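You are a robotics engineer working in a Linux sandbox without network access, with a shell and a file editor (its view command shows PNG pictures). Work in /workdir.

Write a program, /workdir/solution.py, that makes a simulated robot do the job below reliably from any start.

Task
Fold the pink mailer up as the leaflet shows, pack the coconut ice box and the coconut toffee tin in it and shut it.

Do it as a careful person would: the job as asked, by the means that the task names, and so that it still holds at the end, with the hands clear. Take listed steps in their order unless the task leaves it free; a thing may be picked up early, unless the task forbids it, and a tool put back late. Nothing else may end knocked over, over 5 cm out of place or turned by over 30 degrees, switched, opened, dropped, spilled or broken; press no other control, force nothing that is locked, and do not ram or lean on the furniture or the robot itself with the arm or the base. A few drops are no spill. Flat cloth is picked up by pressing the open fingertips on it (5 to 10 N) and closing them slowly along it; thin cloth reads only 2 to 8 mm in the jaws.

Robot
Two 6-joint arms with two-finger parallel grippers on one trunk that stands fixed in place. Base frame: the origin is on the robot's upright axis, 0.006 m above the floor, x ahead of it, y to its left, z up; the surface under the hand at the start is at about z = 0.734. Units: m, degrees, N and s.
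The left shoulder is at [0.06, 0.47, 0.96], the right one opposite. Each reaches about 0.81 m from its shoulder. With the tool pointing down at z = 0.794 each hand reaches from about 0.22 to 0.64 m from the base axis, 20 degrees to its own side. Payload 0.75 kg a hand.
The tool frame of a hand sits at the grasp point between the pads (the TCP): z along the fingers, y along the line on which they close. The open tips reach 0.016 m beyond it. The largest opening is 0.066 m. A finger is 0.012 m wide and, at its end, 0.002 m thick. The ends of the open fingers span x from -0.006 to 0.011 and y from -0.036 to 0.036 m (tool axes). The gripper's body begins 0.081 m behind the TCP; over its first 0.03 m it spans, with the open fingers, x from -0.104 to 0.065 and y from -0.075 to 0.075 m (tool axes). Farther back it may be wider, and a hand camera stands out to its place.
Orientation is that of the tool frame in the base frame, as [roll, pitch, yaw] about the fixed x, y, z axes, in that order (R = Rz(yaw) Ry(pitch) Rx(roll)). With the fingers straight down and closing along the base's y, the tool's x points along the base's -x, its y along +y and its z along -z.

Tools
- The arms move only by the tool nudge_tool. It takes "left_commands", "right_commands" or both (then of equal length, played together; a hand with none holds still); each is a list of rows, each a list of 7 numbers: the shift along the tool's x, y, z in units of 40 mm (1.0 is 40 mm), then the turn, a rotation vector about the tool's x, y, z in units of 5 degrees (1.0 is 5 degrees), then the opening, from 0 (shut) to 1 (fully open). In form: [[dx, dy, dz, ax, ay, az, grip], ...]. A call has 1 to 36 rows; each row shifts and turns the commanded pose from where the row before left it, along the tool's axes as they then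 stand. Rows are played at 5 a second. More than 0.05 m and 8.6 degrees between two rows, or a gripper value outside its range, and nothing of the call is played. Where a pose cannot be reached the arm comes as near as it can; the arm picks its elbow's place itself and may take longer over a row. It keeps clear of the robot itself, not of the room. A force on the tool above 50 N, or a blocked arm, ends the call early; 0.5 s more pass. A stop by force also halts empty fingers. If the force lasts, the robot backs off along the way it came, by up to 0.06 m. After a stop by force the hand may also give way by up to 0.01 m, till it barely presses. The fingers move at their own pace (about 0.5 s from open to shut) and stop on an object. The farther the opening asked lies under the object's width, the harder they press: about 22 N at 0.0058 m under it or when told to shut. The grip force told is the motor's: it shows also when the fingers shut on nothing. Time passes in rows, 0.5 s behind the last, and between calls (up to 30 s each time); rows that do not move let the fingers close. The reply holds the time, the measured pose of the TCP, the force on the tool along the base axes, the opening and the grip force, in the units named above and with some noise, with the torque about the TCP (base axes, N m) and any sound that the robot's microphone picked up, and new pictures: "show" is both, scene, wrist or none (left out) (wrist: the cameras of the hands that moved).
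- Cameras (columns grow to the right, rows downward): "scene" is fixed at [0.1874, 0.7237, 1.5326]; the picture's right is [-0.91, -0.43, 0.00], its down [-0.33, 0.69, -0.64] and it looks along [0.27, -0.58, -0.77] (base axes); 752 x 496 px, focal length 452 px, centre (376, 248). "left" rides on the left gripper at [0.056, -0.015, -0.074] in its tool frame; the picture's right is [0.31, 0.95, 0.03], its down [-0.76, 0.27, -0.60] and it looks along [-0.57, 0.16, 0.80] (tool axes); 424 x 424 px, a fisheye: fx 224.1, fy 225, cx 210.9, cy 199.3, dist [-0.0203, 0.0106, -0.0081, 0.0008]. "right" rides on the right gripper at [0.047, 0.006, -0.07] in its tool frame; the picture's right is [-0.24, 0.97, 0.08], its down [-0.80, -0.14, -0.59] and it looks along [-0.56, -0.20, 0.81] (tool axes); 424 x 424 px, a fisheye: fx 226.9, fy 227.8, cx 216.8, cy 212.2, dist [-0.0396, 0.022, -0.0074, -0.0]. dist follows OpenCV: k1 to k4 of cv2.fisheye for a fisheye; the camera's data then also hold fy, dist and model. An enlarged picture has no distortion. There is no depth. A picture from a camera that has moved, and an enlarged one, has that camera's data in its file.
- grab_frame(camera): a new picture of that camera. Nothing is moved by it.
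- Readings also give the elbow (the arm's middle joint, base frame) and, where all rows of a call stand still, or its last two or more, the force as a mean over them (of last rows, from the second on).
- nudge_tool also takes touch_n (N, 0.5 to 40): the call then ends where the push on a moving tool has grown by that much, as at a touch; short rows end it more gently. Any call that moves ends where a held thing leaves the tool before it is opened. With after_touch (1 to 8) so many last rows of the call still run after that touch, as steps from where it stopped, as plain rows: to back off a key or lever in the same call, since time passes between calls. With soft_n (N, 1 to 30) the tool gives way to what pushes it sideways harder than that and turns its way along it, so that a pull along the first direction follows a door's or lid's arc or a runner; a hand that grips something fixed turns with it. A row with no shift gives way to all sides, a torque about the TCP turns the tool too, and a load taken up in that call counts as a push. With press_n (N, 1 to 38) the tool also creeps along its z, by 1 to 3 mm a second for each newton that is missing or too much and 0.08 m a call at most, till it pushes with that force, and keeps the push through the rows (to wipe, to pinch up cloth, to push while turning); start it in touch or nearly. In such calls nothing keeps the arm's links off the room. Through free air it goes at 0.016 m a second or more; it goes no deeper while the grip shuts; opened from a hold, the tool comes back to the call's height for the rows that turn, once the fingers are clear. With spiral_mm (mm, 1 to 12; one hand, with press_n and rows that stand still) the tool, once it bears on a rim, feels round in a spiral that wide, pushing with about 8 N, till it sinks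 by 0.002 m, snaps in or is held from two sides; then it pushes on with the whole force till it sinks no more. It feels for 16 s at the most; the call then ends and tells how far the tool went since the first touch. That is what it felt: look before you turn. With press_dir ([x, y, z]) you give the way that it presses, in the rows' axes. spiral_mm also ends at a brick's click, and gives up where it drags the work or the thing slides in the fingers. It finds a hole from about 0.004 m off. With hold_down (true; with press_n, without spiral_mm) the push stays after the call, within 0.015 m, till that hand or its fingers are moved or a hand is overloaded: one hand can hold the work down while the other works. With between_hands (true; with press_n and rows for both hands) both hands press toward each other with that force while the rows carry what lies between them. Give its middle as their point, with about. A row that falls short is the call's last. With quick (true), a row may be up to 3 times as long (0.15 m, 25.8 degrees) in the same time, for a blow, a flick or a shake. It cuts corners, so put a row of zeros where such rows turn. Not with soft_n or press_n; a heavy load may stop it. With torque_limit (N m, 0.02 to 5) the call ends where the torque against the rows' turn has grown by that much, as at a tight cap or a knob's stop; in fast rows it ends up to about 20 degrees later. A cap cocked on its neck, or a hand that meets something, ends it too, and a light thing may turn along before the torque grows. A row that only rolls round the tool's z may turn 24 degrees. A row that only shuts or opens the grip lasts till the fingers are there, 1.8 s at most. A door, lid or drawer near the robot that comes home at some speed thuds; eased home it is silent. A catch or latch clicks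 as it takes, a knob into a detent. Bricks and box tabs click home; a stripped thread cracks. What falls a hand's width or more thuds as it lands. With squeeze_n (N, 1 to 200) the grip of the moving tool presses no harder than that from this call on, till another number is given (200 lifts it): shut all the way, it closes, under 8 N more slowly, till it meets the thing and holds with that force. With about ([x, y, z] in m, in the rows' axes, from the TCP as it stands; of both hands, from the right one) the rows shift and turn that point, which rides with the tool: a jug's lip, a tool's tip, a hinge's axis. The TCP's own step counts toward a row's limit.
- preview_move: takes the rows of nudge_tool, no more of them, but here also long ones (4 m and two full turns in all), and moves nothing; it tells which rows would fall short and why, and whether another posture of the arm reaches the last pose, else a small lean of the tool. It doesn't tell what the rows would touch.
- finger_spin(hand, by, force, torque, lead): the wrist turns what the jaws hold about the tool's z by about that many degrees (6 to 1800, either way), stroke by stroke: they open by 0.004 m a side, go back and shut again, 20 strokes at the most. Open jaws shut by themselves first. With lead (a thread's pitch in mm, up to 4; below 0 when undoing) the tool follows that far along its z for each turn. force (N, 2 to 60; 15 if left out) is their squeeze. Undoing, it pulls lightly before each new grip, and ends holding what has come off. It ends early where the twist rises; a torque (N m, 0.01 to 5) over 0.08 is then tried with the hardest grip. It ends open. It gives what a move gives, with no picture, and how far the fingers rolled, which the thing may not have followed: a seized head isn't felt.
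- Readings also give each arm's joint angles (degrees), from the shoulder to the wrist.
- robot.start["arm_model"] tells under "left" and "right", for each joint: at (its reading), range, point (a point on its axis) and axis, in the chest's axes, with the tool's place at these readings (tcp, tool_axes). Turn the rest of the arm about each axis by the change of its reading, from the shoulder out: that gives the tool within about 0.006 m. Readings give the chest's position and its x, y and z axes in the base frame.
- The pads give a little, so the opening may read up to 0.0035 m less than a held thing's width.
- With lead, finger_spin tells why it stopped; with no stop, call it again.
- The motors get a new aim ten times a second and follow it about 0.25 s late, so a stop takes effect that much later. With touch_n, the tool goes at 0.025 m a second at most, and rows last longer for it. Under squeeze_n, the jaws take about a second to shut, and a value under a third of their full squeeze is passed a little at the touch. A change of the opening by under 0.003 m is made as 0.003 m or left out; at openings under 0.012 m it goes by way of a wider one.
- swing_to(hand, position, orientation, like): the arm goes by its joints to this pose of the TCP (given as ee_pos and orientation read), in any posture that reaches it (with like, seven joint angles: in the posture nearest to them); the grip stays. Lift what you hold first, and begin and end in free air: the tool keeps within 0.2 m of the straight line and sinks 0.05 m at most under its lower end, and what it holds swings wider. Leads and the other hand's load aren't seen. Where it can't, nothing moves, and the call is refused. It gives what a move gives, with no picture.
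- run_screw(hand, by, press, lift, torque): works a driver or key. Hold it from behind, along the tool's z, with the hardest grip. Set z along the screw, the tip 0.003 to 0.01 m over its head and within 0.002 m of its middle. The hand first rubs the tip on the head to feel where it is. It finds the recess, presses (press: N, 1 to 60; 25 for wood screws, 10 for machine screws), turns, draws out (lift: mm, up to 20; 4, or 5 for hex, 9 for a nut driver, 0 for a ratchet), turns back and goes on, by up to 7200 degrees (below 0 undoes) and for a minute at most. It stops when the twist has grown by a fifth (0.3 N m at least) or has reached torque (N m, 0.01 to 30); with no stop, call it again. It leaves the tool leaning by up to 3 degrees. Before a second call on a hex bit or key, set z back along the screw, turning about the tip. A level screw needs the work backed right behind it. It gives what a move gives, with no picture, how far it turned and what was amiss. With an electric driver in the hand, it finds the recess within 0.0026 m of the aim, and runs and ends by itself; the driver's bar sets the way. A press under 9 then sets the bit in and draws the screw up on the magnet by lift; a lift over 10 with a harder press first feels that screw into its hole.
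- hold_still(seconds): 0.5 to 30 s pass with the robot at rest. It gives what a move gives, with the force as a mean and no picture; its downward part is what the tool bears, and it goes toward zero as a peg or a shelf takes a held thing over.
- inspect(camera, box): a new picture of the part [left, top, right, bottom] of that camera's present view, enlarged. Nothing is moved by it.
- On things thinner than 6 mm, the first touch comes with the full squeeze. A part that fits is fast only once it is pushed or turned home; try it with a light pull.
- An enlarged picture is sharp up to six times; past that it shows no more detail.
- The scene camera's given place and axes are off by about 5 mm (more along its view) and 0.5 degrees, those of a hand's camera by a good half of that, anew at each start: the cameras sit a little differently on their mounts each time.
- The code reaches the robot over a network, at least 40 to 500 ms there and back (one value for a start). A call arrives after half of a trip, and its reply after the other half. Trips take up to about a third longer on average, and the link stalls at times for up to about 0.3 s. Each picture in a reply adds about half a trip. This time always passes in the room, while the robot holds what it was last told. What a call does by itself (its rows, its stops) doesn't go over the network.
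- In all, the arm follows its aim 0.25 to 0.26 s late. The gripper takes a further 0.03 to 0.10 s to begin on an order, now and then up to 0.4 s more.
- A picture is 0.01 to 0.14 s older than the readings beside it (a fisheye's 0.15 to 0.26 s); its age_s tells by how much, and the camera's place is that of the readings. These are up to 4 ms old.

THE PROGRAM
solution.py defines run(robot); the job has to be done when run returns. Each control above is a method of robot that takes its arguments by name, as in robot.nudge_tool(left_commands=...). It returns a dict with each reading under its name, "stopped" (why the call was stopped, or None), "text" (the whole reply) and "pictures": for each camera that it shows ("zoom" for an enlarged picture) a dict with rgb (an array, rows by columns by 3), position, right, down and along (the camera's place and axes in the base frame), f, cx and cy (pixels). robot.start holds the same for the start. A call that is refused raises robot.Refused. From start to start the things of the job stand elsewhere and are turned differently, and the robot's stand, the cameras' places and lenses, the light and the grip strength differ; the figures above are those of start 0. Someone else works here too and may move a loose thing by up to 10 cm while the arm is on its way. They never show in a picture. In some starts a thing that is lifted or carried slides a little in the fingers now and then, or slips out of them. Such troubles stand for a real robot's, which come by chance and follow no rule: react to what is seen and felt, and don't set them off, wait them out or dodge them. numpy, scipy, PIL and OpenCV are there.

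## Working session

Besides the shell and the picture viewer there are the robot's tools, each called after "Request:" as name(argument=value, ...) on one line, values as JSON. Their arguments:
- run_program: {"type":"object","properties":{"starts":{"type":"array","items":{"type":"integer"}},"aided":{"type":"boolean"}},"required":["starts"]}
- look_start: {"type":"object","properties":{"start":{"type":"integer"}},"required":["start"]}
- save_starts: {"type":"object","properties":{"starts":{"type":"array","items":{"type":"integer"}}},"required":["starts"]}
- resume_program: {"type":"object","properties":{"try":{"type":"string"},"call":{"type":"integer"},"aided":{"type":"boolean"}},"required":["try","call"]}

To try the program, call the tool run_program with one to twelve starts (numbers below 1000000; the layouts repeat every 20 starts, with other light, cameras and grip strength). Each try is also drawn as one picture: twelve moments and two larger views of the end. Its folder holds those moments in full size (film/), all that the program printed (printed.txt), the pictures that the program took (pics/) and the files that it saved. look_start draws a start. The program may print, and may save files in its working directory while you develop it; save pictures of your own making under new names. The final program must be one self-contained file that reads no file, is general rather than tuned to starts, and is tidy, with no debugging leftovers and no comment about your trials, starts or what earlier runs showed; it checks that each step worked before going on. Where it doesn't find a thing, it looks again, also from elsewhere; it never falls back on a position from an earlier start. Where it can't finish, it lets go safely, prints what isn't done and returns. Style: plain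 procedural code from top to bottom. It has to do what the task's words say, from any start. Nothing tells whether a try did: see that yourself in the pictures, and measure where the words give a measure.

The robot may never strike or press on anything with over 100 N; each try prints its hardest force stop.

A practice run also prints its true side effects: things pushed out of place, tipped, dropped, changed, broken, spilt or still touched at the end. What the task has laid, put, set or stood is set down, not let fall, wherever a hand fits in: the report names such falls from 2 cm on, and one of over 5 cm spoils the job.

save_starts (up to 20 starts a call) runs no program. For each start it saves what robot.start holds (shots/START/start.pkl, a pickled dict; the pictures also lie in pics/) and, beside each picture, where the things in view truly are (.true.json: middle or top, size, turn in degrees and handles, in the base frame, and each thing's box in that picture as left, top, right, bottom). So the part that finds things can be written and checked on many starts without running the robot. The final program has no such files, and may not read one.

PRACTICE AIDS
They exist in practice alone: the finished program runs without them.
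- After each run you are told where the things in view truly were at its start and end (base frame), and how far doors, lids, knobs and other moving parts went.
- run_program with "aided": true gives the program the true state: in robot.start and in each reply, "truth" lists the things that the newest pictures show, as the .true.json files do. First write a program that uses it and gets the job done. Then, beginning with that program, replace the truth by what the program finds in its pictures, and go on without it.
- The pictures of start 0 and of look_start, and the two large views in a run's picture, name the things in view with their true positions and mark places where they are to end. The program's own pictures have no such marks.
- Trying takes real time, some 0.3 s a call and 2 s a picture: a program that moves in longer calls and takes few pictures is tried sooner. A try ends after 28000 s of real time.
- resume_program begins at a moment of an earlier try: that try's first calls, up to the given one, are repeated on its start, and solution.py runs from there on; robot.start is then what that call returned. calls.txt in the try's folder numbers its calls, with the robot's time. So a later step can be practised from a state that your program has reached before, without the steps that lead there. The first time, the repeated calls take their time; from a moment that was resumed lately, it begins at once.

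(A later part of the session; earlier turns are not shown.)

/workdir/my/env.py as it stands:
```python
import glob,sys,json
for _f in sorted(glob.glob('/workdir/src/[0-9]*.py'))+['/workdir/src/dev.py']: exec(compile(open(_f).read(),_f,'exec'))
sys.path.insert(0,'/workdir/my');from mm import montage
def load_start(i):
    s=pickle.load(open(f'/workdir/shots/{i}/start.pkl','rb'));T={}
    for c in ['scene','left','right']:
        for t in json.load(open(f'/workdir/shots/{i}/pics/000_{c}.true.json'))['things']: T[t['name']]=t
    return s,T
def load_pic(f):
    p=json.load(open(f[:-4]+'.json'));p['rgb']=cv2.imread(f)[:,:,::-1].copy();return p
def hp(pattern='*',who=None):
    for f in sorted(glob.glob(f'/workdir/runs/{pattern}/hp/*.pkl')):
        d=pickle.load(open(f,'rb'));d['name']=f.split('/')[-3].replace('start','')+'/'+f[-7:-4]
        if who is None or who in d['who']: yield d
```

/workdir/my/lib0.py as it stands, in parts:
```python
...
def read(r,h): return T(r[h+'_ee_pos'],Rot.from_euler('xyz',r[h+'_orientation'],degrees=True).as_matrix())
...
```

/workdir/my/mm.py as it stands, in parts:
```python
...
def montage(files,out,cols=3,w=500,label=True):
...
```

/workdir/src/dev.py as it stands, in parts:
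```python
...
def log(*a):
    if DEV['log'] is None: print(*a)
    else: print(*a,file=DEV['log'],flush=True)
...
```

Request:
run_program(starts=[110,2091,1015,2001,2062,2072,2074,2064,2093,2055,2098], aided=true)

```text
start 110: the program ran to its end; ended at 1023 s after 537 calls; force stops 0; side effects: none; picture: runs/095_start110/film.png
truly, at the start (base frame, m): pink mailer middle [0.334, 0.07, 0.745], turned -112.0 degrees; coconut ice box middle [0.259, -0.34, 0.758], turned -92.0 degrees; pink mailer inside top [0.338, 0.068, 0.747], turned -112.0 degrees; coconut toffee tin middle [0.336, -0.372, 0.758], turned 118.0 degrees; pink mailer right outer wall middle [0.291, -0.037, 0.745], turned to -0.0 degrees (shut 90.0, open 0.0); pink mailer right wall top middle [0.278, -0.07, 0.745], turned to 0.0 degrees (shut 90.0, open 0.0); pink mailer right front ear middle [0.215, 0.004, 0.745], turned to -0.0 degrees (shut 90.0, open 0.0); black sweets tray middle [0.304, -0.346, 0.75], turned 64.0 degrees; pink mailer right inner wall middle [0.266, -0.101, 0.745], turned to 0.0 degrees (shut 90.0, open 0.0); pink mailer right back ear middle [0.375, -0.06, 0.745], turned to 0.0 degrees (shut 90.0, open 0.0); pink mailer front wall middle [0.253, 0.102, 0.745], turned to 0.0 degrees (shut 90.0, open 0.0); pink mailer back wall middle [0.416, 0.037, 0.745], turned to -0.0 degrees (shut 90.0, open 0.0); pink mailer right lid wing middle [0.461, -0.084, 0.745], turned to 0.0 degrees (shut 90.0, open 0.0); pink mailer left outer wall middle [0.377, 0.176, 0.745], turned to -0.0 degrees (shut 90.0, open 0.0); pink mailer left front ear middle [0.293, 0.199, 0.745], turned to -0.0 degrees (shut 90.0, open 0.0); pink mailer lid middle [0.496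, 0.005, 0.745], turned to -0.0 degrees (shut 90.0, open 0.0)
truly, at the end (base frame, m): pink mailer middle [0.393, 0.084, 0.745], turned -84.0 degrees; coconut ice box middle [0.395, 0.115, 0.757], turned 9.0 degrees; pink mailer inside top [0.397, 0.085, 0.747], turned -84.0 degrees; coconut toffee tin middle [0.404, 0.053, 0.757], turned 26.0 degrees; black sweets tray middle [0.302, -0.348, 0.75], turned 65.0 degrees; pink mailer left wall top middle [0.384, 0.164, 0.808], turned to 90.3 degrees (shut 90.0, open 0.0); pink mailer left outer wall middle [0.384, 0.167, 0.777], turned to 89.6 degrees (shut 90.0, open 0.0); pink mailer left lid wing middle [0.386, 0.156, 0.783], turned to 89.8 degrees (shut 90.0, open 0.0)
truly, parts that move: pink mailer right outer wall turns from 90 (shut) to 0 (open) degrees: -0 at the start, -3.4 to 90.4 on the way, 89.6 at the end; pink mailer right wall top turns from 90 (shut) to 0 (open) degrees: 0 at the start, -0.1 to 98.9 on the way, 91.3 at the end; pink mailer right front ear turns from 90 (shut) to 0 (open) degrees: -0 at the start, -21.3 to 160.4 on the way, 89.5 at the end; pink mailer right inner wall turns from 90 (shut) to 0 (open) degrees: 0 at the start, 0 to 110 on the way, 88 at the end; pink mailer right back ear turns from 90 (shut) to 0 (open) degrees: 0 at the start, -20.8 to 158 on the way, 89.5 at the end; pink mailer front wall turns from 90 (shut) to 0 (open) degrees: 0 at the start, 0 to 145.8 on the way, 89.3 at the end; pink mailer back wall turns from 90 (shut) to 0 (open) degrees: -0 at the start, -0.2 to 145.4 on the way, 91.1 at the end; pink mailer right lid wing turns from 90 (shut) to 0 (open) degrees: 0 at the start, -12.1 to 154.6 on the way, 90.5 at the end
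The mailer is folded, packed and shut.

start 2091: the program ran to its end; ended at 1023 s after 545 calls; force stops 0; side effects: none; picture: runs/095_start2091/film.png
truly, at the start (base frame, m): pink mailer middle [0.398, 0.296, 0.748], turned -49.0 degrees; coconut ice box middle [0.517, -0.139, 0.76], turned 135.0 degrees; pink mailer inside top [0.401, 0.298, 0.749], turned -49.0 degrees; coconut toffee tin middle [0.466, -0.18, 0.759], turned -48.0 degrees; pink mailer back wall middle [0.464, 0.353, 0.748], turned to -0.0 degrees (shut 90.0, open 0.0); pink mailer right outer wall middle [0.473, 0.209, 0.748], turned to -0.0 degrees (shut 90.0, open 0.0); pink mailer right back ear middle [0.532, 0.273, 0.748], turned to 0.0 degrees (shut 90.0, open 0.0); pink mailer front wall middle [0.332, 0.238, 0.748], turned to 0.0 degrees (shut 90.0, open 0.0); pink mailer left outer wall middle [0.322, 0.382, 0.748], turned to -0.0 degrees (shut 90.0, open 0.0); pink mailer left back ear middle [0.394, 0.432, 0.748], turned to 0.0 degrees (shut 90.0, open 0.0); pink mailer right wall top middle [0.496, 0.182, 0.748], turned to 0.0 degrees (shut 90.0, open 0.0); pink mailer lid middle [0.529, 0.41, 0.748], turned to -0.0 degrees (shut 90.0, open 0.0); pink mailer right front ear middle [0.401, 0.16, 0.748], turned to -0.0 degrees (shut 90.0, open 0.0); pink mailer left wall top middle [0.299, 0.409, 0.748], turned to 0.0 degrees (shut 90.0, open 0.0); pink mailer left front ear middle [0.263, 0.318, 0.748], turned to -0.0 degrees (shut 90.0, open 0.0); pink mailer right lid wing middle [0.592, 0.338, 0.748], turned to 0.0 degrees (shut 90.0, open 0.0)
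truly, at the end (base frame, m): pink mailer middle [0.401, 0.08, 0.748], turned -85.0 degrees; coconut ice box middle [0.405, 0.113, 0.759], turned 8.0 degrees; pink mailer inside top [0.405, 0.081, 0.749], turned -85.0 degrees; coconut toffee tin middle [0.413, 0.051, 0.758], turned -140.0 degrees; pink mailer left wall top middle [0.395, 0.16, 0.811], turned to 90.7 degrees (shut 90.0, open 0.0); pink mailer left outer wall middle [0.394, 0.164, 0.779], turned to 89.6 degrees (shut 90.0, open 0.0); pink mailer left lid wing middle [0.396, 0.153, 0.785], turned to 89.0 degrees (shut 90.0, open 0.0)
truly, parts that move: pink mailer back wall turns from 90 (shut) to 0 (open) degrees: -0 at the start, -0.1 to 145.7 on the way, 91.1 at the end; pink mailer right outer wall turns from 90 (shut) to 0 (open) degrees: -0 at the start, -7.8 to 90.4 on the way, 89.6 at the end; pink mailer right back ear turns from 90 (shut) to 0 (open) degrees: 0 at the start, -21.6 to 155.9 on the way, 89.5 at the end; pink mailer front wall turns from 90 (shut) to 0 (open) degrees: 0 at the start, -0.1 to 147.3 on the way, 89.3 at the end; pink mailer left outer wall turns from 90 (shut) to 0 (open) degrees: -0 at the start, -0 to 90.4 on the way, 89.6 at the end; pink mailer left back ear turns from 90 (shut) to 0 (open) degrees: 0 at the start, -35.9 to 156.2 on the way, 89.5 at the end; pink mailer right wall top turns from 90 (shut) to 0 (open) degrees: 0 at the start, -0.1 to 99.1 on the way, 92.7 at the end; pink mailer lid turns from 90 (shut) to 0 (open) degrees: -0 at the start, -0.6 to 91.3 on the way, 91.3 at the end
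The mailer is folded, packed and shut.

start 1015: the program ran to its end; ended at 1152 s after 558 calls; force stops 0; side effects: none; picture: runs/095_start1015/film.png
truly, at the start (base frame, m): pink mailer middle [0.343, 0.15, 0.743], turned -91.0 degrees; coconut ice box middle [0.406, -0.207, 0.755], turned -69.0 degrees; pink mailer inside top [0.347, 0.15, 0.745], turned -91.0 degrees; coconut toffee tin middle [0.499, -0.217, 0.755], turned 11.0 degrees; pink mailer right inner wall middle [0.34, -0.034, 0.743], turned to 0.0 degrees (shut 90.0, open 0.0); pink mailer right wall top middle [0.341, 0.0, 0.743], turned to 0.0 degrees (shut 90.0, open 0.0); pink mailer right outer wall middle [0.341, 0.035, 0.743], turned to -0.0 degrees (shut 90.0, open 0.0); black sweets tray middle [0.451, -0.225, 0.748], turned 87.0 degrees; pink mailer right front ear middle [0.255, 0.046, 0.743], turned to -0.0 degrees (shut 90.0, open 0.0); pink mailer right back ear middle [0.428, 0.043, 0.743], turned to 0.0 degrees (shut 90.0, open 0.0); pink mailer front wall middle [0.255, 0.151, 0.743], turned to 0.0 degrees (shut 90.0, open 0.0); pink mailer left front ear middle [0.258, 0.256, 0.743], turned to -0.0 degrees (shut 90.0, open 0.0); pink mailer left outer wall middle [0.345, 0.265, 0.743], turned to -0.0 degrees (shut 90.0, open 0.0); pink mailer back wall middle [0.431, 0.148, 0.743], turned to -0.0 degrees (shut 90.0, open 0.0); pink mailer left wall top middle [0.345, 0.3, 0.743], turned to 0.0 degrees (shut 90.0, open 0.0); pink mailer left back ear middle [0.431, 0.253, 0.743], turned to 0.0 degrees (shut 90.0, open 0.0)
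truly, at the end (base frame, m): pink mailer middle [0.401, 0.089, 0.743], turned -87.0 degrees; coconut ice box middle [0.406, 0.121, 0.754], turned -172.0 degrees; pink mailer inside top [0.405, 0.089, 0.745], turned -87.0 degrees; coconut toffee tin middle [0.41, 0.058, 0.754], turned 36.0 degrees; pink mailer left wall top middle [0.397, 0.169, 0.806], turned to 92.4 degrees (shut 90.0, open 0.0); black sweets tray middle [0.451, -0.225, 0.748], turned 87.0 degrees; pink mailer left outer wall middle [0.397, 0.173, 0.775], turned to 89.6 degrees (shut 90.0, open 0.0); pink mailer left lid wing middle [0.399, 0.161, 0.781], turned to 89.3 degrees (shut 90.0, open 0.0); pink mailer left inner wall middle [0.397, 0.165, 0.775], turned to 86.9 degrees (shut 90.0, open 0.0)
truly, parts that move: pink mailer right inner wall turns from 90 (shut) to 0 (open) degrees: 0 at the start, -0.1 to 111.4 on the way, 88.3 at the end; pink mailer right wall top turns from 90 (shut) to 0 (open) degrees: 0 at the start, 0 to 95.8 on the way, 91.1 at the end; pink mailer right outer wall turns from 90 (shut) to 0 (open) degrees: -0 at the start, -3.9 to 90.5 on the way, 89.6 at the end; pink mailer right front ear turns from 90 (shut) to 0 (open) degrees: -0 at the start, -24.2 to 164 on the way, 89.5 at the end; pink mailer right back ear turns from 90 (shut) to 0 (open) degrees: 0 at the start, -21.8 to 156.4 on the way, 89.5 at the end; pink mailer front wall turns from 90 (shut) to 0 (open) degrees: 0 at the start, 0 to 146.8 on the way, 89.3 at the end; pink mailer left front ear turns from 90 (shut) to 0 (open) degrees: -0 at the start, -38.5 to 159.7 on the way, 89.5 at the end; pink mailer left outer wall turns from 90 (shut) to 0 (open) degrees: -0 at the start, -0 to 90.4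 on the way, 89.6 at the end
The mailer is folded, packed and shut.

start 2001: the program ran to its end; ended at 1058 s after 558 calls; force stops 0; side effects: none; picture: runs/095_start2001/film.png
truly, at the start (base frame, m): pink mailer middle [0.305, 0.019, 0.741], turned -109.0 degrees; coconut ice box middle [0.367, -0.392, 0.753], turned -161.0 degrees; pink mailer inside top [0.309, 0.018, 0.743], turned -109.0 degrees; coconut toffee tin middle [0.418, -0.315, 0.753], turned 25.0 degrees; pink mailer back wall middle [0.389, -0.009, 0.741], turned to -0.0 degrees (shut 90.0, open 0.0); black sweets tray middle [0.38, -0.362, 0.746], turned 149.0 degrees; pink mailer left back ear middle [0.421, 0.091, 0.741], turned to 0.0 degrees (shut 90.0, open 0.0); pink mailer left outer wall middle [0.342, 0.128, 0.741], turned to -0.0 degrees (shut 90.0, open 0.0); pink mailer lid middle [0.47, -0.037, 0.741], turned to -0.0 degrees (shut 90.0, open 0.0); pink mailer left wall top middle [0.353, 0.161, 0.741], turned to 0.0 degrees (shut 90.0, open 0.0); pink mailer front wall middle [0.222, 0.047, 0.741], turned to 0.0 degrees (shut 90.0, open 0.0); pink mailer right back ear middle [0.354, -0.108, 0.741], turned to 0.0 degrees (shut 90.0, open 0.0); pink mailer right outer wall middle [0.268, -0.09, 0.741], turned to -0.0 degrees (shut 90.0, open 0.0); pink mailer left lid wing middle [0.501, 0.053, 0.741], turned to 0.0 degrees (shut 90.0, open 0.0); pink mailer left front ear middle [0.257, 0.147, 0.741], turned to -0.0 degrees (shut 90.0, open 0.0); pink mailer left inner wall middle [0.364, 0.194, 0.741], turned to 0.0 degrees (shut 90.0, open 0.0)
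truly, at the end (base frame, m): pink mailer middle [0.401, 0.083, 0.741], turned -84.0 degrees; coconut ice box middle [0.403, 0.111, 0.752], turned 9.0 degrees; pink mailer inside top [0.405, 0.083, 0.743], turned -84.0 degrees; coconut toffee tin middle [0.41, 0.048, 0.752], turned 22.0 degrees; black sweets tray middle [0.38, -0.362, 0.746], turned 149.0 degrees; pink mailer left wall top middle [0.393, 0.163, 0.804], turned to 90.9 degrees (shut 90.0, open 0.0); pink mailer left outer wall middle [0.393, 0.166, 0.773], turned to 89.6 degrees (shut 90.0, open 0.0); pink mailer left lid wing middle [0.395, 0.155, 0.779], turned to 89.0 degrees (shut 90.0, open 0.0); pink mailer left inner wall middle [0.394, 0.159, 0.773], turned to 88.4 degrees (shut 90.0, open 0.0)
truly, parts that move: pink mailer back wall turns from 90 (shut) to 0 (open) degrees: -0 at the start, -0.6 to 143.4 on the way, 91 at the end; pink mailer left back ear turns from 90 (shut) to 0 (open) degrees: 0 at the start, -34.2 to 156.7 on the way, 89.5 at the end; pink mailer left outer wall turns from 90 (shut) to 0 (open) degrees: -0 at the start, -0 to 90.4 on the way, 89.6 at the end; pink mailer lid turns from 90 (shut) to 0 (open) degrees: -0 at the start, -1.2 to 91.4 on the way, 91.3 at the end; pink mailer left wall top turns from 90 (shut) to 0 (open) degrees: 0 at the start, 0 to 99.1 on the way, 90.9 at the end; pink mailer front wall turns from 90 (shut) to 0 (open) degrees: 0 at the start, 0 to 143.2 on the way, 89.4 at the end; pink mailer right back ear turns from 90 (shut) to 0 (open) degrees: 0 at the start, -15 to 155.7 on the way, 89.5 at the end; pink mailer right outer wall turns from 90 (shut) to 0 (open) degrees: -0 at the start, -1 to 90.5 on the way, 89.6 at the end
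The mailer is folded, packed and shut.

start 2062: the program ran to its end; ended at 1113 s after 598 calls; force stops 0; side effects: none; picture: runs/095_start2062/film.png
truly, at the start (base frame, m): pink mailer middle [0.4, 0.257, 0.747], turned -47.0 degrees; coconut ice box middle [0.564, 0.02, 0.759], turned 59.0 degrees; pink mailer inside top [0.403, 0.259, 0.748], turned -47.0 degrees; coconut toffee tin middle [0.608, -0.065, 0.76], turned -32.0 degrees; pink mailer left back ear middle [0.392, 0.393, 0.747], turned to 0.0 degrees (shut 90.0, open 0.0); pink mailer left outer wall middle [0.322, 0.341, 0.747], turned to -0.0 degrees (shut 90.0, open 0.0); pink mailer left wall top middle [0.298, 0.366, 0.747], turned to 0.0 degrees (shut 90.0, open 0.0); pink mailer left inner wall middle [0.275, 0.391, 0.747], turned to 0.0 degrees (shut 90.0, open 0.0); pink mailer back wall middle [0.465, 0.317, 0.747], turned to -0.0 degrees (shut 90.0, open 0.0); pink mailer left lid wing middle [0.463, 0.446, 0.747], turned to 0.0 degrees (shut 90.0, open 0.0); pink mailer left front ear middle [0.265, 0.274, 0.747], turned to -0.0 degrees (shut 90.0, open 0.0); pink mailer lid middle [0.528, 0.376, 0.747], turned to -0.0 degrees (shut 90.0, open 0.0); pink mailer front wall middle [0.336, 0.197, 0.747], turned to 0.0 degrees (shut 90.0, open 0.0); pink mailer right back ear middle [0.535, 0.239, 0.747], turned to 0.0 degrees (shut 90.0, open 0.0); pink mailer tuck flap middle [0.588, 0.432, 0.747], turned to -0.0 degrees (shut 90.0, open 0.0); pink mailer right lid wing middle [0.593, 0.306, 0.747], turned to 0.0 degrees (shut 90.0, open 0.0)
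truly, at the end (base frame, m): pink mailer middle [0.391, 0.087, 0.747], turned -84.0 degrees; coconut ice box middle [0.384, 0.117, 0.758], turned 15.0 degrees; pink mailer inside top [0.395, 0.087, 0.748], turned -84.0 degrees; coconut toffee tin middle [0.395, 0.056, 0.758], turned -99.0 degrees; pink mailer left wall top middle [0.382, 0.166, 0.81], turned to 92.7 degrees (shut 90.0, open 0.0); pink mailer left outer wall middle [0.382, 0.17, 0.779], turned to 89.6 degrees (shut 90.0, open 0.0); pink mailer left lid wing middle [0.384, 0.159, 0.784], turned to 89.2 degrees (shut 90.0, open 0.0); pink mailer left inner wall middle [0.383, 0.163, 0.779], turned to 86.6 degrees (shut 90.0, open 0.0)
truly, parts that move: pink mailer left back ear turns from 90 (shut) to 0 (open) degrees: 0 at the start, -36.5 to 158.7 on the way, 89.5 at the end; pink mailer left outer wall turns from 90 (shut) to 0 (open) degrees: -0 at the start, -0 to 90.4 on the way, 89.6 at the end; pink mailer left wall top turns from 90 (shut) to 0 (open) degrees: 0 at the start, -0.1 to 99.3 on the way, 92.7 at the end; pink mailer left inner wall turns from 90 (shut) to 0 (open) degrees: 0 at the start, 0 to 113.7 on the way, 86.6 at the end; pink mailer back wall turns from 90 (shut) to 0 (open) degrees: -0 at the start, -0.2 to 146.6 on the way, 90.9 at the end; pink mailer left lid wing turns from 90 (shut) to 0 (open) degrees: 0 at the start, -0.4 to 153 on the way, 89.2 at the end; pink mailer left front ear turns from 90 (shut) to 0 (open) degrees: -0 at the start, -39.3 to 160.3 on the way, 89.5 at the end; pink mailer lid turns from 90 (shut) to 0 (open) degrees: -0 at the start, -1.4 to 91.5 on the way, 91.4 at the end
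Trouble at "pack the coconut toffee tin": the toffee tin does not reach the floor.
The mailer is folded, packed and shut.

start 2072: the program ran to its end; ended at 1022 s after 542 calls; force stops 0; side effects: none; picture: runs/095_start2072/film.png
truly, at the start (base frame, m): pink mailer middle [0.295, 0.15, 0.738], turned -97.0 degrees; coconut ice box middle [0.333, -0.259, 0.75], turned -68.0 degrees; pink mailer inside top [0.299, 0.149, 0.739], turned -97.0 degrees; coconut toffee tin middle [0.302, -0.165, 0.75], turned -114.0 degrees; black sweets tray middle [0.31, -0.231, 0.742], turned -174.0 degrees; pink mailer left back ear middle [0.395, 0.243, 0.738], turned to 0.0 degrees (shut 90.0, open 0.0); pink mailer back wall middle [0.383, 0.138, 0.738], turned to -0.0 degrees (shut 90.0, open 0.0); pink mailer left outer wall middle [0.31, 0.264, 0.738], turned to -0.0 degrees (shut 90.0, open 0.0); pink mailer left wall top middle [0.315, 0.298, 0.738], turned to 0.0 degrees (shut 90.0, open 0.0); pink mailer left lid wing middle [0.481, 0.221, 0.738], turned to 0.0 degrees (shut 90.0, open 0.0); pink mailer right inner wall middle [0.271, -0.033, 0.738], turned to 0.0 degrees (shut 90.0, open 0.0); pink mailer lid middle [0.468, 0.127, 0.738], turned to -0.0 degrees (shut 90.0, open 0.0); pink mailer left inner wall middle [0.319, 0.332, 0.738], turned to 0.0 degrees (shut 90.0, open 0.0); pink mailer left front ear middle [0.223, 0.265, 0.738], turned to -0.0 degrees (shut 90.0, open 0.0); pink mailer right wall top middle [0.276, 0.001, 0.738], turned to 0.0 degrees (shut 90.0, open 0.0); pink mailer front wall middle [0.208, 0.161, 0.738], turned to 0.0 degrees (shut 90.0, open 0.0)
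truly, at the end (base frame, m): pink mailer middle [0.392, 0.083, 0.738], turned -85.0 degrees; coconut ice box middle [0.398, 0.117, 0.749], turned 10.0 degrees; pink mailer inside top [0.396, 0.083, 0.739], turned -85.0 degrees; coconut toffee tin middle [0.404, 0.052, 0.749], turned -57.0 degrees; pink mailer left wall top middle [0.385, 0.163, 0.801], turned to 90.3 degrees (shut 90.0, open 0.0); black sweets tray middle [0.31, -0.231, 0.742], turned -174.0 degrees; pink mailer left outer wall middle [0.384, 0.166, 0.769], turned to 89.6 degrees (shut 90.0, open 0.0); pink mailer left lid wing middle [0.387, 0.155, 0.775], turned to 89.0 degrees (shut 90.0, open 0.0)
truly, parts that move: pink mailer left back ear turns from 90 (shut) to 0 (open) degrees: 0 at the start, -41.2 to 159.3 on the way, 89.5 at the end; pink mailer back wall turns from 90 (shut) to 0 (open) degrees: -0 at the start, -0.2 to 151.6 on the way, 91 at the end; pink mailer left outer wall turns from 90 (shut) to 0 (open) degrees: -0 at the start, -0 to 90.4 on the way, 89.6 at the end; pink mailer left wall top turns from 90 (shut) to 0 (open) degrees: 0 at the start, -0.1 to 98.2 on the way, 90.3 at the end; pink mailer left lid wing turns from 90 (shut) to 0 (open) degrees: 0 at the start, -0.3 to 151.4 on the way, 89 at the end; pink mailer right inner wall turns from 90 (shut) to 0 (open) degrees: 0 at the start, 0 to 110.7 on the way, 89.1 at the end; pink mailer lid turns from 90 (shut) to 0 (open) degrees: -0 at the start, -1.3 to 91.3 on the way, 91.3 at the end; pink mailer left inner wall turns from 90 (shut) to 0 (open) degrees: 0 at the start, 0 to 110.7 on the way, 89 at the end
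The mailer is folded, packed and shut.

start 2074: the program ran to its end; ended at 1060 s after 539 calls; force stops 0; side effects: none; picture: runs/095_start2074/film.png
truly, at the start (base frame, m): pink mailer middle [0.315, 0.001, 0.735], turned -109.0 degrees; coconut ice box middle [0.423, -0.36, 0.747], turned -121.0 degrees; pink mailer inside top [0.319, 0.0, 0.736], turned -109.0 degrees; coconut toffee tin middle [0.377, -0.316, 0.747], turned -34.0 degrees; pink mailer back wall middle [0.398, -0.028, 0.735], turned to -0.0 degrees (shut 90.0, open 0.0); pink mailer left outer wall middle [0.353, 0.11, 0.735], turned to -0.0 degrees (shut 90.0, open 0.0); pink mailer left back ear middle [0.432, 0.072, 0.735], turned to 0.0 degrees (shut 90.0, open 0.0); pink mailer left wall top middle [0.365, 0.143, 0.735], turned to 0.0 degrees (shut 90.0, open 0.0); pink mailer front wall middle [0.232, 0.031, 0.735], turned to 0.0 degrees (shut 90.0, open 0.0); pink mailer left front ear middle [0.268, 0.129, 0.735], turned to -0.0 degrees (shut 90.0, open 0.0); pink mailer left inner wall middle [0.376, 0.175, 0.735], turned to 0.0 degrees (shut 90.0, open 0.0); pink mailer lid middle [0.48, -0.057, 0.735], turned to -0.0 degrees (shut 90.0, open 0.0); pink mailer right outer wall middle [0.277, -0.107, 0.735], turned to -0.0 degrees (shut 90.0, open 0.0); pink mailer right back ear middle [0.362, -0.126, 0.735], turned to 0.0 degrees (shut 90.0, open 0.0); pink mailer left lid wing middle [0.512, 0.033, 0.735], turned to 0.0 degrees (shut 90.0, open 0.0); pink mailer right front ear middle [0.198, -0.069, 0.735], turned to -0.0 degrees (shut 90.0, open 0.0)
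truly, at the end (base frame, m): pink mailer middle [0.391, 0.081, 0.735], turned -85.0 degrees; coconut ice box middle [0.392, 0.109, 0.746], turned -170.0 degrees; pink mailer inside top [0.395, 0.081, 0.736], turned -85.0 degrees; coconut toffee tin middle [0.4, 0.047, 0.746], turned 22.0 degrees; black sweets tray middle [0.407, -0.341, 0.739], turned -102.0 degrees; pink mailer left wall top middle [0.384, 0.161, 0.798], turned to 89.8 degrees (shut 90.0, open 0.0); pink mailer left outer wall middle [0.384, 0.164, 0.766], turned to 89.6 degrees (shut 90.0, open 0.0); pink mailer left lid wing middle [0.386, 0.153, 0.772], turned to 90.1 degrees (shut 90.0, open 0.0); pink mailer left inner wall middle [0.384, 0.157, 0.767], turned to 89.5 degrees (shut 90.0, open 0.0)
truly, parts that move: pink mailer back wall turns from 90 (shut) to 0 (open) degrees: -0 at the start, -0.2 to 148.5 on the way, 91 at the end; pink mailer left outer wall turns from 90 (shut) to 0 (open) degrees: -0 at the start, -0 to 90.4 on the way, 89.6 at the end; pink mailer left back ear turns from 90 (shut) to 0 (open) degrees: 0 at the start, -37.9 to 158.2 on the way, 89.5 at the end; pink mailer left wall top turns from 90 (shut) to 0 (open) degrees: 0 at the start, -0.1 to 99.2 on the way, 89.8 at the end; pink mailer front wall turns from 90 (shut) to 0 (open) degrees: 0 at the start, 0 to 148 on the way, 89.3 at the end; pink mailer left front ear turns from 90 (shut) to 0 (open) degrees: -0 at the start, -38.1 to 159.5 on the way, 89.5 at the end; pink mailer left inner wall turns from 90 (shut) to 0 (open) degrees: 0 at the start, -0.1 to 110.3 on the way, 89.5 at the end; pink mailer lid turns from 90 (shut) to 0 (open) degrees: -0 at the start, -1.1 to 91.3 on the way, 91.3 at the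 end
The mailer is folded, packed and shut.

start 2064: the program ran to its end; ended at 1198 s after 541 calls; force stops 0; side effects: none; picture: runs/095_start2064/film.png
truly, at the start (base frame, m): pink mailer middle [0.318, 0.199, 0.74], turned -71.0 degrees; coconut ice box middle [0.446, -0.172, 0.752], turned -95.0 degrees; pink mailer inside top [0.322, 0.2, 0.741], turned -71.0 degrees; coconut toffee tin middle [0.357, -0.174, 0.751], turned -47.0 degrees; pink mailer front wall middle [0.235, 0.171, 0.74], turned to 0.0 degrees (shut 90.0, open 0.0); pink mailer right outer wall middle [0.355, 0.09, 0.74], turned to -0.0 degrees (shut 90.0, open 0.0); black sweets tray middle [0.401, -0.175, 0.744], turned -74.0 degrees; pink mailer right front ear middle [0.269, 0.072, 0.74], turned to -0.0 degrees (shut 90.0, open 0.0); pink mailer right inner wall middle [0.377, 0.025, 0.74], turned to 0.0 degrees (shut 90.0, open 0.0); pink mailer back wall middle [0.401, 0.227, 0.74], turned to -0.0 degrees (shut 90.0, open 0.0); pink mailer right wall top middle [0.366, 0.057, 0.74], turned to 0.0 degrees (shut 90.0, open 0.0); pink mailer right back ear middle [0.433, 0.127, 0.74], turned to 0.0 degrees (shut 90.0, open 0.0); pink mailer left outer wall middle [0.281, 0.308, 0.74], turned to -0.0 degrees (shut 90.0, open 0.0); pink mailer left front ear middle [0.202, 0.271, 0.74], turned to -0.0 degrees (shut 90.0, open 0.0); pink mailer left back ear middle [0.367, 0.326, 0.74], turned to 0.0 degrees (shut 90.0, open 0.0); pink mailer left wall top middle [0.27, 0.341, 0.74], turned to 0.0 degrees (shut 90.0, open 0.0)
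truly, at the end (base frame, m): pink mailer middle [0.394, 0.086, 0.74], turned -85.0 degrees; coconut ice box middle [0.399, 0.123, 0.751], turned -172.0 degrees; pink mailer inside top [0.398, 0.087, 0.741], turned -85.0 degrees; coconut toffee tin middle [0.404, 0.058, 0.75], turned -80.0 degrees; pink mailer left wall top middle [0.387, 0.166, 0.803], turned to 89.3 degrees (shut 90.0, open 0.0); pink mailer left outer wall middle [0.387, 0.17, 0.772], turned to 89.6 degrees (shut 90.0, open 0.0); pink mailer left lid wing middle [0.389, 0.158, 0.778], turned to 89.8 degrees (shut 90.0, open 0.0); black sweets tray middle [0.401, -0.175, 0.744], turned -74.0 degrees; mailer leaflet middle [0.707, 0.32, 0.871], turned -79.0 degrees
truly, parts that move: pink mailer front wall turns from 90 (shut) to 0 (open) degrees: 0 at the start, 0 to 147.8 on the way, 89.3 at the end; pink mailer right outer wall turns from 90 (shut) to 0 (open) degrees: -0 at the start, -4.9 to 90.5 on the way, 89.6 at the end; pink mailer right front ear turns from 90 (shut) to 0 (open) degrees: -0 at the start, -27.2 to 164 on the way, 89.5 at the end; pink mailer right inner wall turns from 90 (shut) to 0 (open) degrees: 0 at the start, 0 to 111.4 on the way, 89.4 at the end; pink mailer back wall turns from 90 (shut) to 0 (open) degrees: -0 at the start, -0.2 to 147.2 on the way, 91 at the end; pink mailer right wall top turns from 90 (shut) to 0 (open) degrees: 0 at the start, -0.2 to 95.3 on the way, 90 at the end; pink mailer right back ear turns from 90 (shut) to 0 (open) degrees: 0 at the start, -26.3 to 158.4 on the way, 89.5 at the end; pink mailer left outer wall turns from 90 (shut) to 0 (open) degrees: -0 at the start, -0 to 90.4 on the way, 89.6 at the end
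The mailer is folded, packed and shut.

start 2093: the program ran to its end; ended at 1179 s after 548 calls; force stops 0; side effects: none; picture: runs/095_start2093/film.png
truly, at the start (base frame, m): pink mailer middle [0.324, 0.075, 0.747], turned -85.0 degrees; coconut ice box middle [0.447, -0.259, 0.759], turned 95.0 degrees; pink mailer inside top [0.328, 0.075, 0.749], turned -85.0 degrees; coconut toffee tin middle [0.512, -0.321, 0.759], turned -165.0 degrees; pink mailer back wall middle [0.412, 0.082, 0.747], turned to -0.0 degrees (shut 90.0, open 0.0); black sweets tray middle [0.48, -0.284, 0.752], turned 53.0 degrees; pink mailer front wall middle [0.237, 0.067, 0.747], turned to 0.0 degrees (shut 90.0, open 0.0); pink mailer right inner wall middle [0.34, -0.109, 0.747], turned to 0.0 degrees (shut 90.0, open 0.0); pink mailer left outer wall middle [0.314, 0.189, 0.747], turned to -0.0 degrees (shut 90.0, open 0.0); pink mailer right outer wall middle [0.334, -0.04, 0.747], turned to -0.0 degrees (shut 90.0, open 0.0); pink mailer left back ear middle [0.401, 0.187, 0.747], turned to 0.0 degrees (shut 90.0, open 0.0); pink mailer right back ear middle [0.42, -0.022, 0.747], turned to 0.0 degrees (shut 90.0, open 0.0); pink mailer left front ear middle [0.228, 0.171, 0.747], turned to -0.0 degrees (shut 90.0, open 0.0); pink mailer left wall top middle [0.311, 0.224, 0.747], turned to 0.0 degrees (shut 90.0, open 0.0); pink mailer right wall top middle [0.337, -0.075, 0.747], turned to 0.0 degrees (shut 90.0, open 0.0); pink mailer right front ear middle [0.247, -0.038, 0.747], turned to -0.0 degrees (shut 90.0, open 0.0)
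truly, at the end (base frame, m): pink mailer middle [0.394, 0.081, 0.747], turned -86.0 degrees; coconut ice box middle [0.398, 0.113, 0.758], turned 7.0 degrees; pink mailer inside top [0.398, 0.081, 0.749], turned -86.0 degrees; coconut toffee tin middle [0.403, 0.048, 0.758], turned -138.0 degrees; black sweets tray middle [0.48, -0.284, 0.752], turned 53.0 degrees; pink mailer left wall top middle [0.388, 0.161, 0.81], turned to 92.8 degrees (shut 90.0, open 0.0); pink mailer left outer wall middle [0.388, 0.164, 0.779], turned to 89.6 degrees (shut 90.0, open 0.0); pink mailer left lid wing middle [0.39, 0.153, 0.785], turned to 90.1 degrees (shut 90.0, open 0.0)
truly, parts that move: pink mailer back wall turns from 90 (shut) to 0 (open) degrees: -0 at the start, -0.2 to 146.1 on the way, 91 at the end; pink mailer front wall turns from 90 (shut) to 0 (open) degrees: 0 at the start, 0 to 147.8 on the way, 89.4 at the end; pink mailer right inner wall turns from 90 (shut) to 0 (open) degrees: 0 at the start, -0.1 to 113.7 on the way, 86.6 at the end; pink mailer left outer wall turns from 90 (shut) to 0 (open) degrees: -0 at the start, -0 to 90.4 on the way, 89.6 at the end; pink mailer right outer wall turns from 90 (shut) to 0 (open) degrees: -0 at the start, -7 to 90.4 on the way, 89.6 at the end; pink mailer left back ear turns from 90 (shut) to 0 (open) degrees: 0 at the start, -35.7 to 156.6 on the way, 89.5 at the end; pink mailer right back ear turns from 90 (shut) to 0 (open) degrees: 0 at the start, -22.9 to 156.3 on the way, 89.5 at the end; pink mailer left front ear turns from 90 (shut) to 0 (open) degrees: -0 at the start, -37.6 to 160.7 on the way, 89.5 at the end
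The mailer is folded, packed and shut.

start 2055: the program ran to its end; ended at 1163 s after 550 calls; force stops 0; side effects: none; picture: runs/095_start2055/film.png
truly, at the start (base frame, m): pink mailer middle [0.343, 0.15, 0.743], turned -91.0 degrees; coconut ice box middle [0.406, -0.207, 0.755], turned -69.0 degrees; pink mailer inside top [0.347, 0.15, 0.745], turned -91.0 degrees; coconut toffee tin middle [0.499, -0.217, 0.755], turned 11.0 degrees; black sweets tray middle [0.451, -0.225, 0.748], turned 87.0 degrees; pink mailer right front ear middle [0.255, 0.046, 0.743], turned to -0.0 degrees (shut 90.0, open 0.0); pink mailer right inner wall middle [0.34, -0.034, 0.743], turned to 0.0 degrees (shut 90.0, open 0.0); pink mailer front wall middle [0.255, 0.151, 0.743], turned to 0.0 degrees (shut 90.0, open 0.0); pink mailer right outer wall middle [0.341, 0.035, 0.743], turned to -0.0 degrees (shut 90.0, open 0.0); pink mailer right wall top middle [0.341, 0.0, 0.743], turned to 0.0 degrees (shut 90.0, open 0.0); pink mailer right back ear middle [0.428, 0.043, 0.743], turned to 0.0 degrees (shut 90.0, open 0.0); pink mailer left front ear middle [0.258, 0.256, 0.743], turned to -0.0 degrees (shut 90.0, open 0.0); pink mailer back wall middle [0.431, 0.148, 0.743], turned to -0.0 degrees (shut 90.0, open 0.0); pink mailer left outer wall middle [0.345, 0.265, 0.743], turned to -0.0 degrees (shut 90.0, open 0.0); pink mailer left wall top middle [0.345, 0.3, 0.743], turned to 0.0 degrees (shut 90.0, open 0.0); pink mailer left back ear middle [0.431, 0.253, 0.743], turned to 0.0 degrees (shut 90.0, open 0.0)
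truly, at the end (base frame, m): pink mailer middle [0.396, 0.084, 0.743], turned -86.0 degrees; coconut ice box middle [0.403, 0.116, 0.754], turned -173.0 degrees; pink mailer inside top [0.4, 0.084, 0.745], turned -86.0 degrees; coconut toffee tin middle [0.408, 0.056, 0.754], turned 41.0 degrees; pink mailer left wall top middle [0.39, 0.164, 0.807], turned to 89.7 degrees (shut 90.0, open 0.0); black sweets tray middle [0.451, -0.225, 0.748], turned 87.0 degrees; pink mailer left outer wall middle [0.39, 0.167, 0.775], turned to 89.6 degrees (shut 90.0, open 0.0); pink mailer left lid wing middle [0.392, 0.156, 0.781], turned to 90.9 degrees (shut 90.0, open 0.0)
truly, parts that move: pink mailer right front ear turns from 90 (shut) to 0 (open) degrees: -0 at the start, -38.3 to 160.6 on the way, 89.8 at the end; pink mailer right inner wall turns from 90 (shut) to 0 (open) degrees: 0 at the start, 0 to 110.7 on the way, 88.9 at the end; pink mailer front wall turns from 90 (shut) to 0 (open) degrees: 0 at the start, 0 to 150.8 on the way, 89.3 at the end; pink mailer right outer wall turns from 90 (shut) to 0 (open) degrees: -0 at the start, -3.4 to 90.4 on the way, 89.6 at the end; pink mailer right wall top turns from 90 (shut) to 0 (open) degrees: 0 at the start, 0 to 99 on the way, 90.4 at the end; pink mailer right back ear turns from 90 (shut) to 0 (open) degrees: 0 at the start, -37.8 to 166.2 on the way, 89.8 at the end; pink mailer left front ear turns from 90 (shut) to 0 (open) degrees: -0 at the start, -40.4 to 159.8 on the way, 89.5 at the end; pink mailer back wall turns from 90 (shut) to 0 (open) degrees: -0 at the start, -0.2 to 150.4 on the way, 91.1 at the end
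The mailer is folded, packed and shut.

start 2098: the program ran to its end; ended at 1072 s after 535 calls; force stops 0; side effects: none; picture: runs/095_start2098/film.png
truly, at the start (base frame, m): pink mailer middle [0.323, 0.063, 0.733], turned -85.0 degrees; coconut ice box middle [0.456, -0.249, 0.745], turned -77.0 degrees; pink mailer inside top [0.327, 0.063, 0.734], turned -85.0 degrees; coconut toffee tin middle [0.392, -0.268, 0.745], turned -129.0 degrees; black sweets tray middle [0.434, -0.258, 0.737], turned -94.0 degrees; pink mailer right inner wall middle [0.34, -0.121, 0.733], turned to 0.0 degrees (shut 90.0, open 0.0); pink mailer front wall middle [0.236, 0.054, 0.733], turned to 0.0 degrees (shut 90.0, open 0.0); pink mailer right wall top middle [0.337, -0.087, 0.733], turned to 0.0 degrees (shut 90.0, open 0.0); pink mailer left front ear middle [0.227, 0.159, 0.733], turned to -0.0 degrees (shut 90.0, open 0.0); pink mailer left outer wall middle [0.312, 0.177, 0.733], turned to -0.0 degrees (shut 90.0, open 0.0); pink mailer right front ear middle [0.247, -0.05, 0.733], turned to -0.0 degrees (shut 90.0, open 0.0); pink mailer back wall middle [0.411, 0.071, 0.733], turned to -0.0 degrees (shut 90.0, open 0.0); pink mailer right outer wall middle [0.334, -0.052, 0.733], turned to -0.0 degrees (shut 90.0, open 0.0); pink mailer left wall top middle [0.309, 0.212, 0.733], turned to 0.0 degrees (shut 90.0, open 0.0); pink mailer right back ear middle [0.419, -0.034, 0.733], turned to 0.0 degrees (shut 90.0, open 0.0); pink mailer left back ear middle [0.399, 0.175, 0.733], turned to 0.0 degrees (shut 90.0, open 0.0)
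truly, at the end (base frame, m): pink mailer middle [0.399, 0.084, 0.733], turned -85.0 degrees; coconut ice box middle [0.405, 0.119, 0.744], turned -172.0 degrees; pink mailer inside top [0.403, 0.084, 0.734], turned -85.0 degrees; coconut toffee tin middle [0.409, 0.055, 0.744], turned -133.0 degrees; black sweets tray middle [0.434, -0.258, 0.737], turned -94.0 degrees; pink mailer left wall top middle [0.392, 0.164, 0.796], turned to 89.7 degrees (shut 90.0, open 0.0); pink mailer left outer wall middle [0.392, 0.167, 0.765], turned to 89.6 degrees (shut 90.0, open 0.0); pink mailer left lid wing middle [0.394, 0.156, 0.77], turned to 89.1 degrees (shut 90.0, open 0.0); pink mailer left inner wall middle [0.392, 0.16, 0.765], turned to 89.6 degrees (shut 90.0, open 0.0)
truly, parts that move: pink mailer right inner wall turns from 90 (shut) to 0 (open) degrees: 0 at the start, 0 to 110 on the way, 87.8 at the end; pink mailer front wall turns from 90 (shut) to 0 (open) degrees: 0 at the start, 0 to 149.7 on the way, 89.4 at the end; pink mailer right wall top turns from 90 (shut) to 0 (open) degrees: 0 at the start, -0.1 to 98.9 on the way, 91.5 at the end; pink mailer left front ear turns from 90 (shut) to 0 (open) degrees: -0 at the start, -39.7 to 159.4 on the way, 89.5 at the end; pink mailer left outer wall turns from 90 (shut) to 0 (open) degrees: -0 at the start, -0 to 90.4 on the way, 89.6 at the end; pink mailer right front ear turns from 90 (shut) to 0 (open) degrees: -0 at the start, -33.1 to 163.4 on the way, 89.5 at the end; pink mailer back wall turns from 90 (shut) to 0 (open) degrees: -0 at the start, -0.1 to 149.7 on the way, 91 at the end; pink mailer right outer wall turns from 90 (shut) to 0 (open) degrees: -0 at the start, -4.7 to 90.5 on the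 way, 89.6 at the end
The mailer is folded, packed and shut.
```

```bash
cd /workdir; cp -r src old/src_095; for d in runs/095_*; do echo "$d CAL $(grep ^CAL $d/log.txt | awk '{print $NF}') weak looks: $(grep ^LOOK $d/log.txt | sed -E 's/^LOOK ([0-9]+).*\] ([0-9]+) ([01]\.[0-9]+) .*/\1 \2 \3/' | awk '$3<0.76{printf "%s:%s/%s ",$1,$2,$3}') none: $(grep -c 'FIND.*None' $d/log.txt)"; done; awk '/^STEP 15/{f=1} /^STEP 17/{f=0} f' runs/095_start2062/log.txt | grep -E "STEP|FIND|GLANCE|TROUBLE|lower_sweet|loosen|!" | sed -E 's/ \[[-0-9 ]+\]$//; s/  +/ /g' | cut -c1-150
```

```text
runs/095_start1015 CAL 0.79 weak looks:  none: 0
runs/095_start110 CAL 0.65 weak looks:  none: 1
runs/095_start2001 CAL 0.72 weak looks: 524:97/0.72  none: 0
runs/095_start2055 CAL 1.06 weak looks:  none: 0
runs/095_start2062 CAL 0.83 weak looks:  none: 0
runs/095_start2064 CAL 0.56 weak looks:  none: 0
runs/095_start2072 CAL 0.95 weak looks:  none: 0
runs/095_start2074 CAL 0.84 weak looks:  none: 0
runs/095_start2091 CAL 0.63 weak looks: 484:95/0.63 487:100/0.67 511:89/0.69  none: 0
runs/095_start2093 CAL 0.73 weak looks:  none: 0
runs/095_start2098 CAL 1.14 weak looks:  none: 0
STEP 15 at 347 pack the coconut ice box
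FIND 355 tray [589.4 -33.6 755.2] in mailer [ 236.2 -107.9] turn -75 w 157.7 q 1.00
FIND 358 toffee tin [614.6 -65.7 765.7] in mailer [ 258.4 -142. ] turn -5 w 58.9 q 1.00
FIND 361 ice box [572.5 21.1 765.7] in mailer [224.3 -51.8] turn 54 w 44.2 q 0.98
FIND 365 ice box [571.2 20.8 765.7] in mailer [222.9 -52. ] turn 54 w 45.6 q 0.86
GLANCE 374 True before [0.6 0.5 0.3] after [ 0.1 -0.8 0.1] moved [-0.5 -1.3 -0.2]
375 680s lower_sweet r [ 2. 31.2 31.1] err [0.8 1.6 1.8] F [ 2 4 -1] w44.0
376 681s lower_sweet r [ 2. 32.2 17.1] err [2.6 2.7 7. ] F [-4 -7 5] w44.0
377 683s lower_sweet r [ 7. 32.2 23.1] err [-0.4 0.4 1.1] F [-4 -7 2] w44.0
378 686s loosen r [ 7. 32.2 23.1] err [-0.9 0.5 0.8] F [-2 -3 0] w52.0
FIND 387 ice box [345.3 86.4 765.7] in mailer [-1.3 30.3] turn 8 w 40.6 q 1.00
STEP 16 at 387 pack the coconut toffee tin
FIND 395 tray [589.6 -33.7 755.2] in mailer [ 231.3 -110.8] turn -75 w 157.9 q 1.00
FIND 398 toffee tin [614.9 -65.3 765.7] in mailer [ 253.8 -144.4] turn -5 w 59.1 q 1.00
FIND 402 toffee tin [614.3 -65.7 765.7] in mailer [ 253.1 -144.8] turn -5 w 59.8 q 0.72
GLANCE 410 True before [0.5 1.1 0.2] after [-0.2 1.7 0. ] moved [-0.7 0.5 -0.2]
411 741s lower_sweet r [ 2. -25.3 32. ] err [-1.1 -1.2 -0.9] F [-4 -9 0] w56.5
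412 743s lower_sweet r [ 2. -26.3 18. ] err [ 2.1 2.8 12. ] F [-2 -3 11] w56.5
413 746s lower_sweet r [-20. -12. 110.] err [-0.9 -0.8 -0.9] F [ 1 -1 -3] w56.5
GLANCE 415 True before [-3.2 -3.3 0. ] after [-0.2 0.7 0.3] moved [3.1 4. 0.2]
416 751s lower_sweet r [ 2. -25.3 32. ] err [-0.3 -0. -1. ] F [-5 -8 2] w56.5
417 752s lower_sweet r [ 2. -26.3 18. ] err [ 3.1 4.4 12.6] F [-4 -6 12] w56.5
418 756s lower_sweet r [-20. -12. 110.] err [ 0.2 0.3 -1.2] F [ 0 0 -3] w56.5
GLANCE 420 True before [-3.2 -3.3 -0.7] after [-0.8 0.6 -0.5] moved [2.4 3.9 0.2]
421 761s lower_sweet r [ 2. -25.3 32. ] err [ 0.2 0.2 -0.8] F [-2 -9 1] w56.5
422 762s lower_sweet r [ 2. -26.3 18. ] err [ 3.5 5.6 12.4] F [ 0 2 11] w56.5
423 766s lower_sweet r [-20. -12. 110.] err [ 0.4 0.3 -1.6] F [-1 -1 -4] w56.5
427 783s loosen r [ 253.1 -144.8 12.4] err [3.4 1.6 0.9] F [ 1 0 -1] w65.0
TROUBLE 427 RuntimeError('the toffee tin does not reach the floor') ['pack', 'move_sweet', 'lower_sweet']
STEP 16 at 436 pack the coconut toffee tin
FIND 444 tray [589.5 -33.4 755.2] in mailer [ 220. -125.4] turn -76 w 157.7 q 1.00
FIND 447 toffee tin [620.6 -55.7 765.7] in mailer [ 248.8 -150.8] turn -6 w 58.7 q 1.00
FIND 451 toffee tin [619.3 -54.6 765.7] in mailer [ 247.6 -149.6] turn -6 w 60.0 q 0.72
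GLANCE 459 True before [0.9 0. 0. ] after [ 0.1 0.7 -0.2] moved [-0.9 0.7 -0.2]
460 840s lower_sweet r [ 2. -25.2 32.1] err [-0.2 -1. -0.8] F [ -4 -10 1] w56.5
461 841s lower_sweet r [ 2. -26.2 18.1] err [ 2.5 3.4 12. ] F [-3 -5 10] w56.5
462 844s lower_sweet r [-20. -12. 110.] err [ 0.1 -0.3 -1.2] F [ 0 -1 -3] w56.5
GLANCE 464 True before [-2.9 -2.3 -0.2] after [-0.8 0.7 0.1] moved [2.1 2.9 0.3]
465 849s lower_sweet r [ 2. -25.2 32.1] err [-0.4 -0.5 -1.8] F [ -5 -11 1] w56.5
466 851s lower_sweet r [ 2. -26.2 18.1] err [ 2.2 4.1 11.4] F [ 0 -1 9] w56.5
467 854s lower_sweet r [-20. -12. 110.] err [-0.3 0.2 -1.8] F [ 0 -1 -4] w56.5
GLANCE 469 True before [-2.8 -3.3 0.1] after [-0.4 0.6 0.3] moved [2.5 3.9 0.2]
470 858s lower_sweet r [ 2. -25.2 32.1] err [-0.5 -0.5 -0.9] F [ -5 -12 1] w56.5
471 860s lower_sweet r [ 2. -26.3 18.1] err [ 3.1 4.3 10.6] F [ 0 4 10] w56.5
472 862s lower_sweet r [ 7. -26.3 27.7] err [ 0.4 1. -1.9] F [ -5 -11 1] w56.5
473 865s loosen r [ 7. -26.3 27.7] err [ 0.6 1.1 -1.4] F [ 0 -1 0] w63.0
FIND 482 toffee tin [370.6 53.7 765.7] in mailer [ 1. -31.1] turn -6 w 59.2 q 0.89
```

```bash
cd /workdir && python3 - <<'E'
import glob,re,numpy as np
out=[]
for f in sorted(glob.glob('runs/0[789]*/log.txt')):
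    t=open(f).read()
    if 'STEP 0 ' not in t or 'STEP 17' not in t: continue
    row=[f.split('/')[1].replace('start','')]
    for k in(15,16):
        s=t[t.index(f'STEP {k} '):t.index(f'STEP {k+1} ')]
        L=[(np.array(a.split(),float),np.array(b.split(),float)) for a,b in re.findall(r'lower_sweet r \[(.*?)\] err \[(.*?)\]',s)]
        if len(L)>1: row.append(f'v{L[1][0][1]:.0f} e{L[1][1][2]:.0f}')
        if k==15:
            m=re.findall(r'FIND \d+ ice box.*in mailer \[(.*?)\] turn (\S+)',s)[-1];row.append(f'at{float(m[0].split()[1]):.0f}/{m[1]}')
    out.append(' '.join(row))
for i in range(0,len(out),3): print(' | '.join(out[i:i+3]))
E
./P 095_start2062 374 470 4 380 right >/dev/null; python3 - <<'E'
exec(open('/workdir/my/v.py').read())
montage([pickle.load(open(f'runs/095_start2062/hp/{n}.pkl','rb'))['pic']['rgb'][:,:,::-1].copy() for n in(387,410,482)],'my/a.png',3,480)
E
```

```text
070_56 v32 e1 at33/4 v-29 e4 | 070_57 v32 e-1 at34/7 v-27 e4 | 070_58 v32 e-1 at35/5 v-27 e4
070_59 v30 e0 at30/3 v-27 e4 | 070_60 v30 e3 at32/4 v-29 e1 | 070_61 v28 e1 at30/4 v-30 e2
070_63 v32 e1 at32/4 v-27 e5 | 074_62 v31 e5 at36/7 v-27 e1 | 074_65 v30 e0 at28/3 v-27 e-1
074_67 v30 e2 at31/4 v-28 e2 | 074_69 v29 e-1 at30/4 v-29 e4 | 074_70 v30 e2 at30/4 v-29 e10
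074_71 v29 e0 at29/3 v-28 e2 | 074_72 v32 e-2 at33/5 v-27 e3 | 074_73 v29 e-1 at31/4 v-29 e2
077_74 v29 e0 at29/3 v-28 e3 | 077_75 v30 e1 at30/2 v-27 e3 | 077_76 v32 e0 at33/5 v-29 e2
077_80 v30 e1 at31/3 v-29 e1 | 080_86 v30 e0 at34/7 v-28 e3 | 080_89 v28 e4 at31/4 v-30 e2
080_90 v30 e-0 at30/4 v-29 e7 | 080_92 v32 e-1 at32/4 v-27 e6 | 081_100 v30 e0 at32/5 v-29 e3
081_101 v28 e1 at29/3 v-30 e5 | 081_103 v32 e-1 at33/4 v-27 e0 | 081_94 v29 e-1 at30/6 v-28 e8
081_95 v30 e0 at30/6 v-27 e-0 | 081_96 v32 e-1 at33/5 v-29 e5 | 081_97 v32 e3 at35/7 v-27 e6
081_98 v32 e1 at32/4 v-28 e6 | 081_99 v30 e0 at31/3 v-27 e4 | 085_104 v31 e-1 at30/4 v-28 e4
085_105 v30 e1 at28/3 v-28 e3 | 085_106 v31 e0 at33/6 v-28 e7 | 085_107 v30 e2 at31/4 v-28 e5
085_108 v30 e1 at31/4 v-29 e10 | 085_109 v28 e-1 at30/6 v-30 e2 | 095_1015 v29 e0 at31/5 v-27 e3
095_110 v30 e1 at30/4 v-29 e5 | 095_2001 v28 e-1 at27/3 v-30 e6 | 095_2055 v30 e1 at30/4 v-27 e5
095_2062 v32 e7 at30/8 v-26 e12 | 095_2064 v31 e-0 at31/5 v-28 e5 | 095_2072 v32 e-1 at30/5 v-27 e9
095_2074 v29 e-0 at29/5 v-28 e5 | 095_2091 v29 e1 at30/2 v-28 e6 | 095_2093 v29 e-1 at30/4 v-29 e4
095_2098 v32 e0 at34/4 v-28 e6
```

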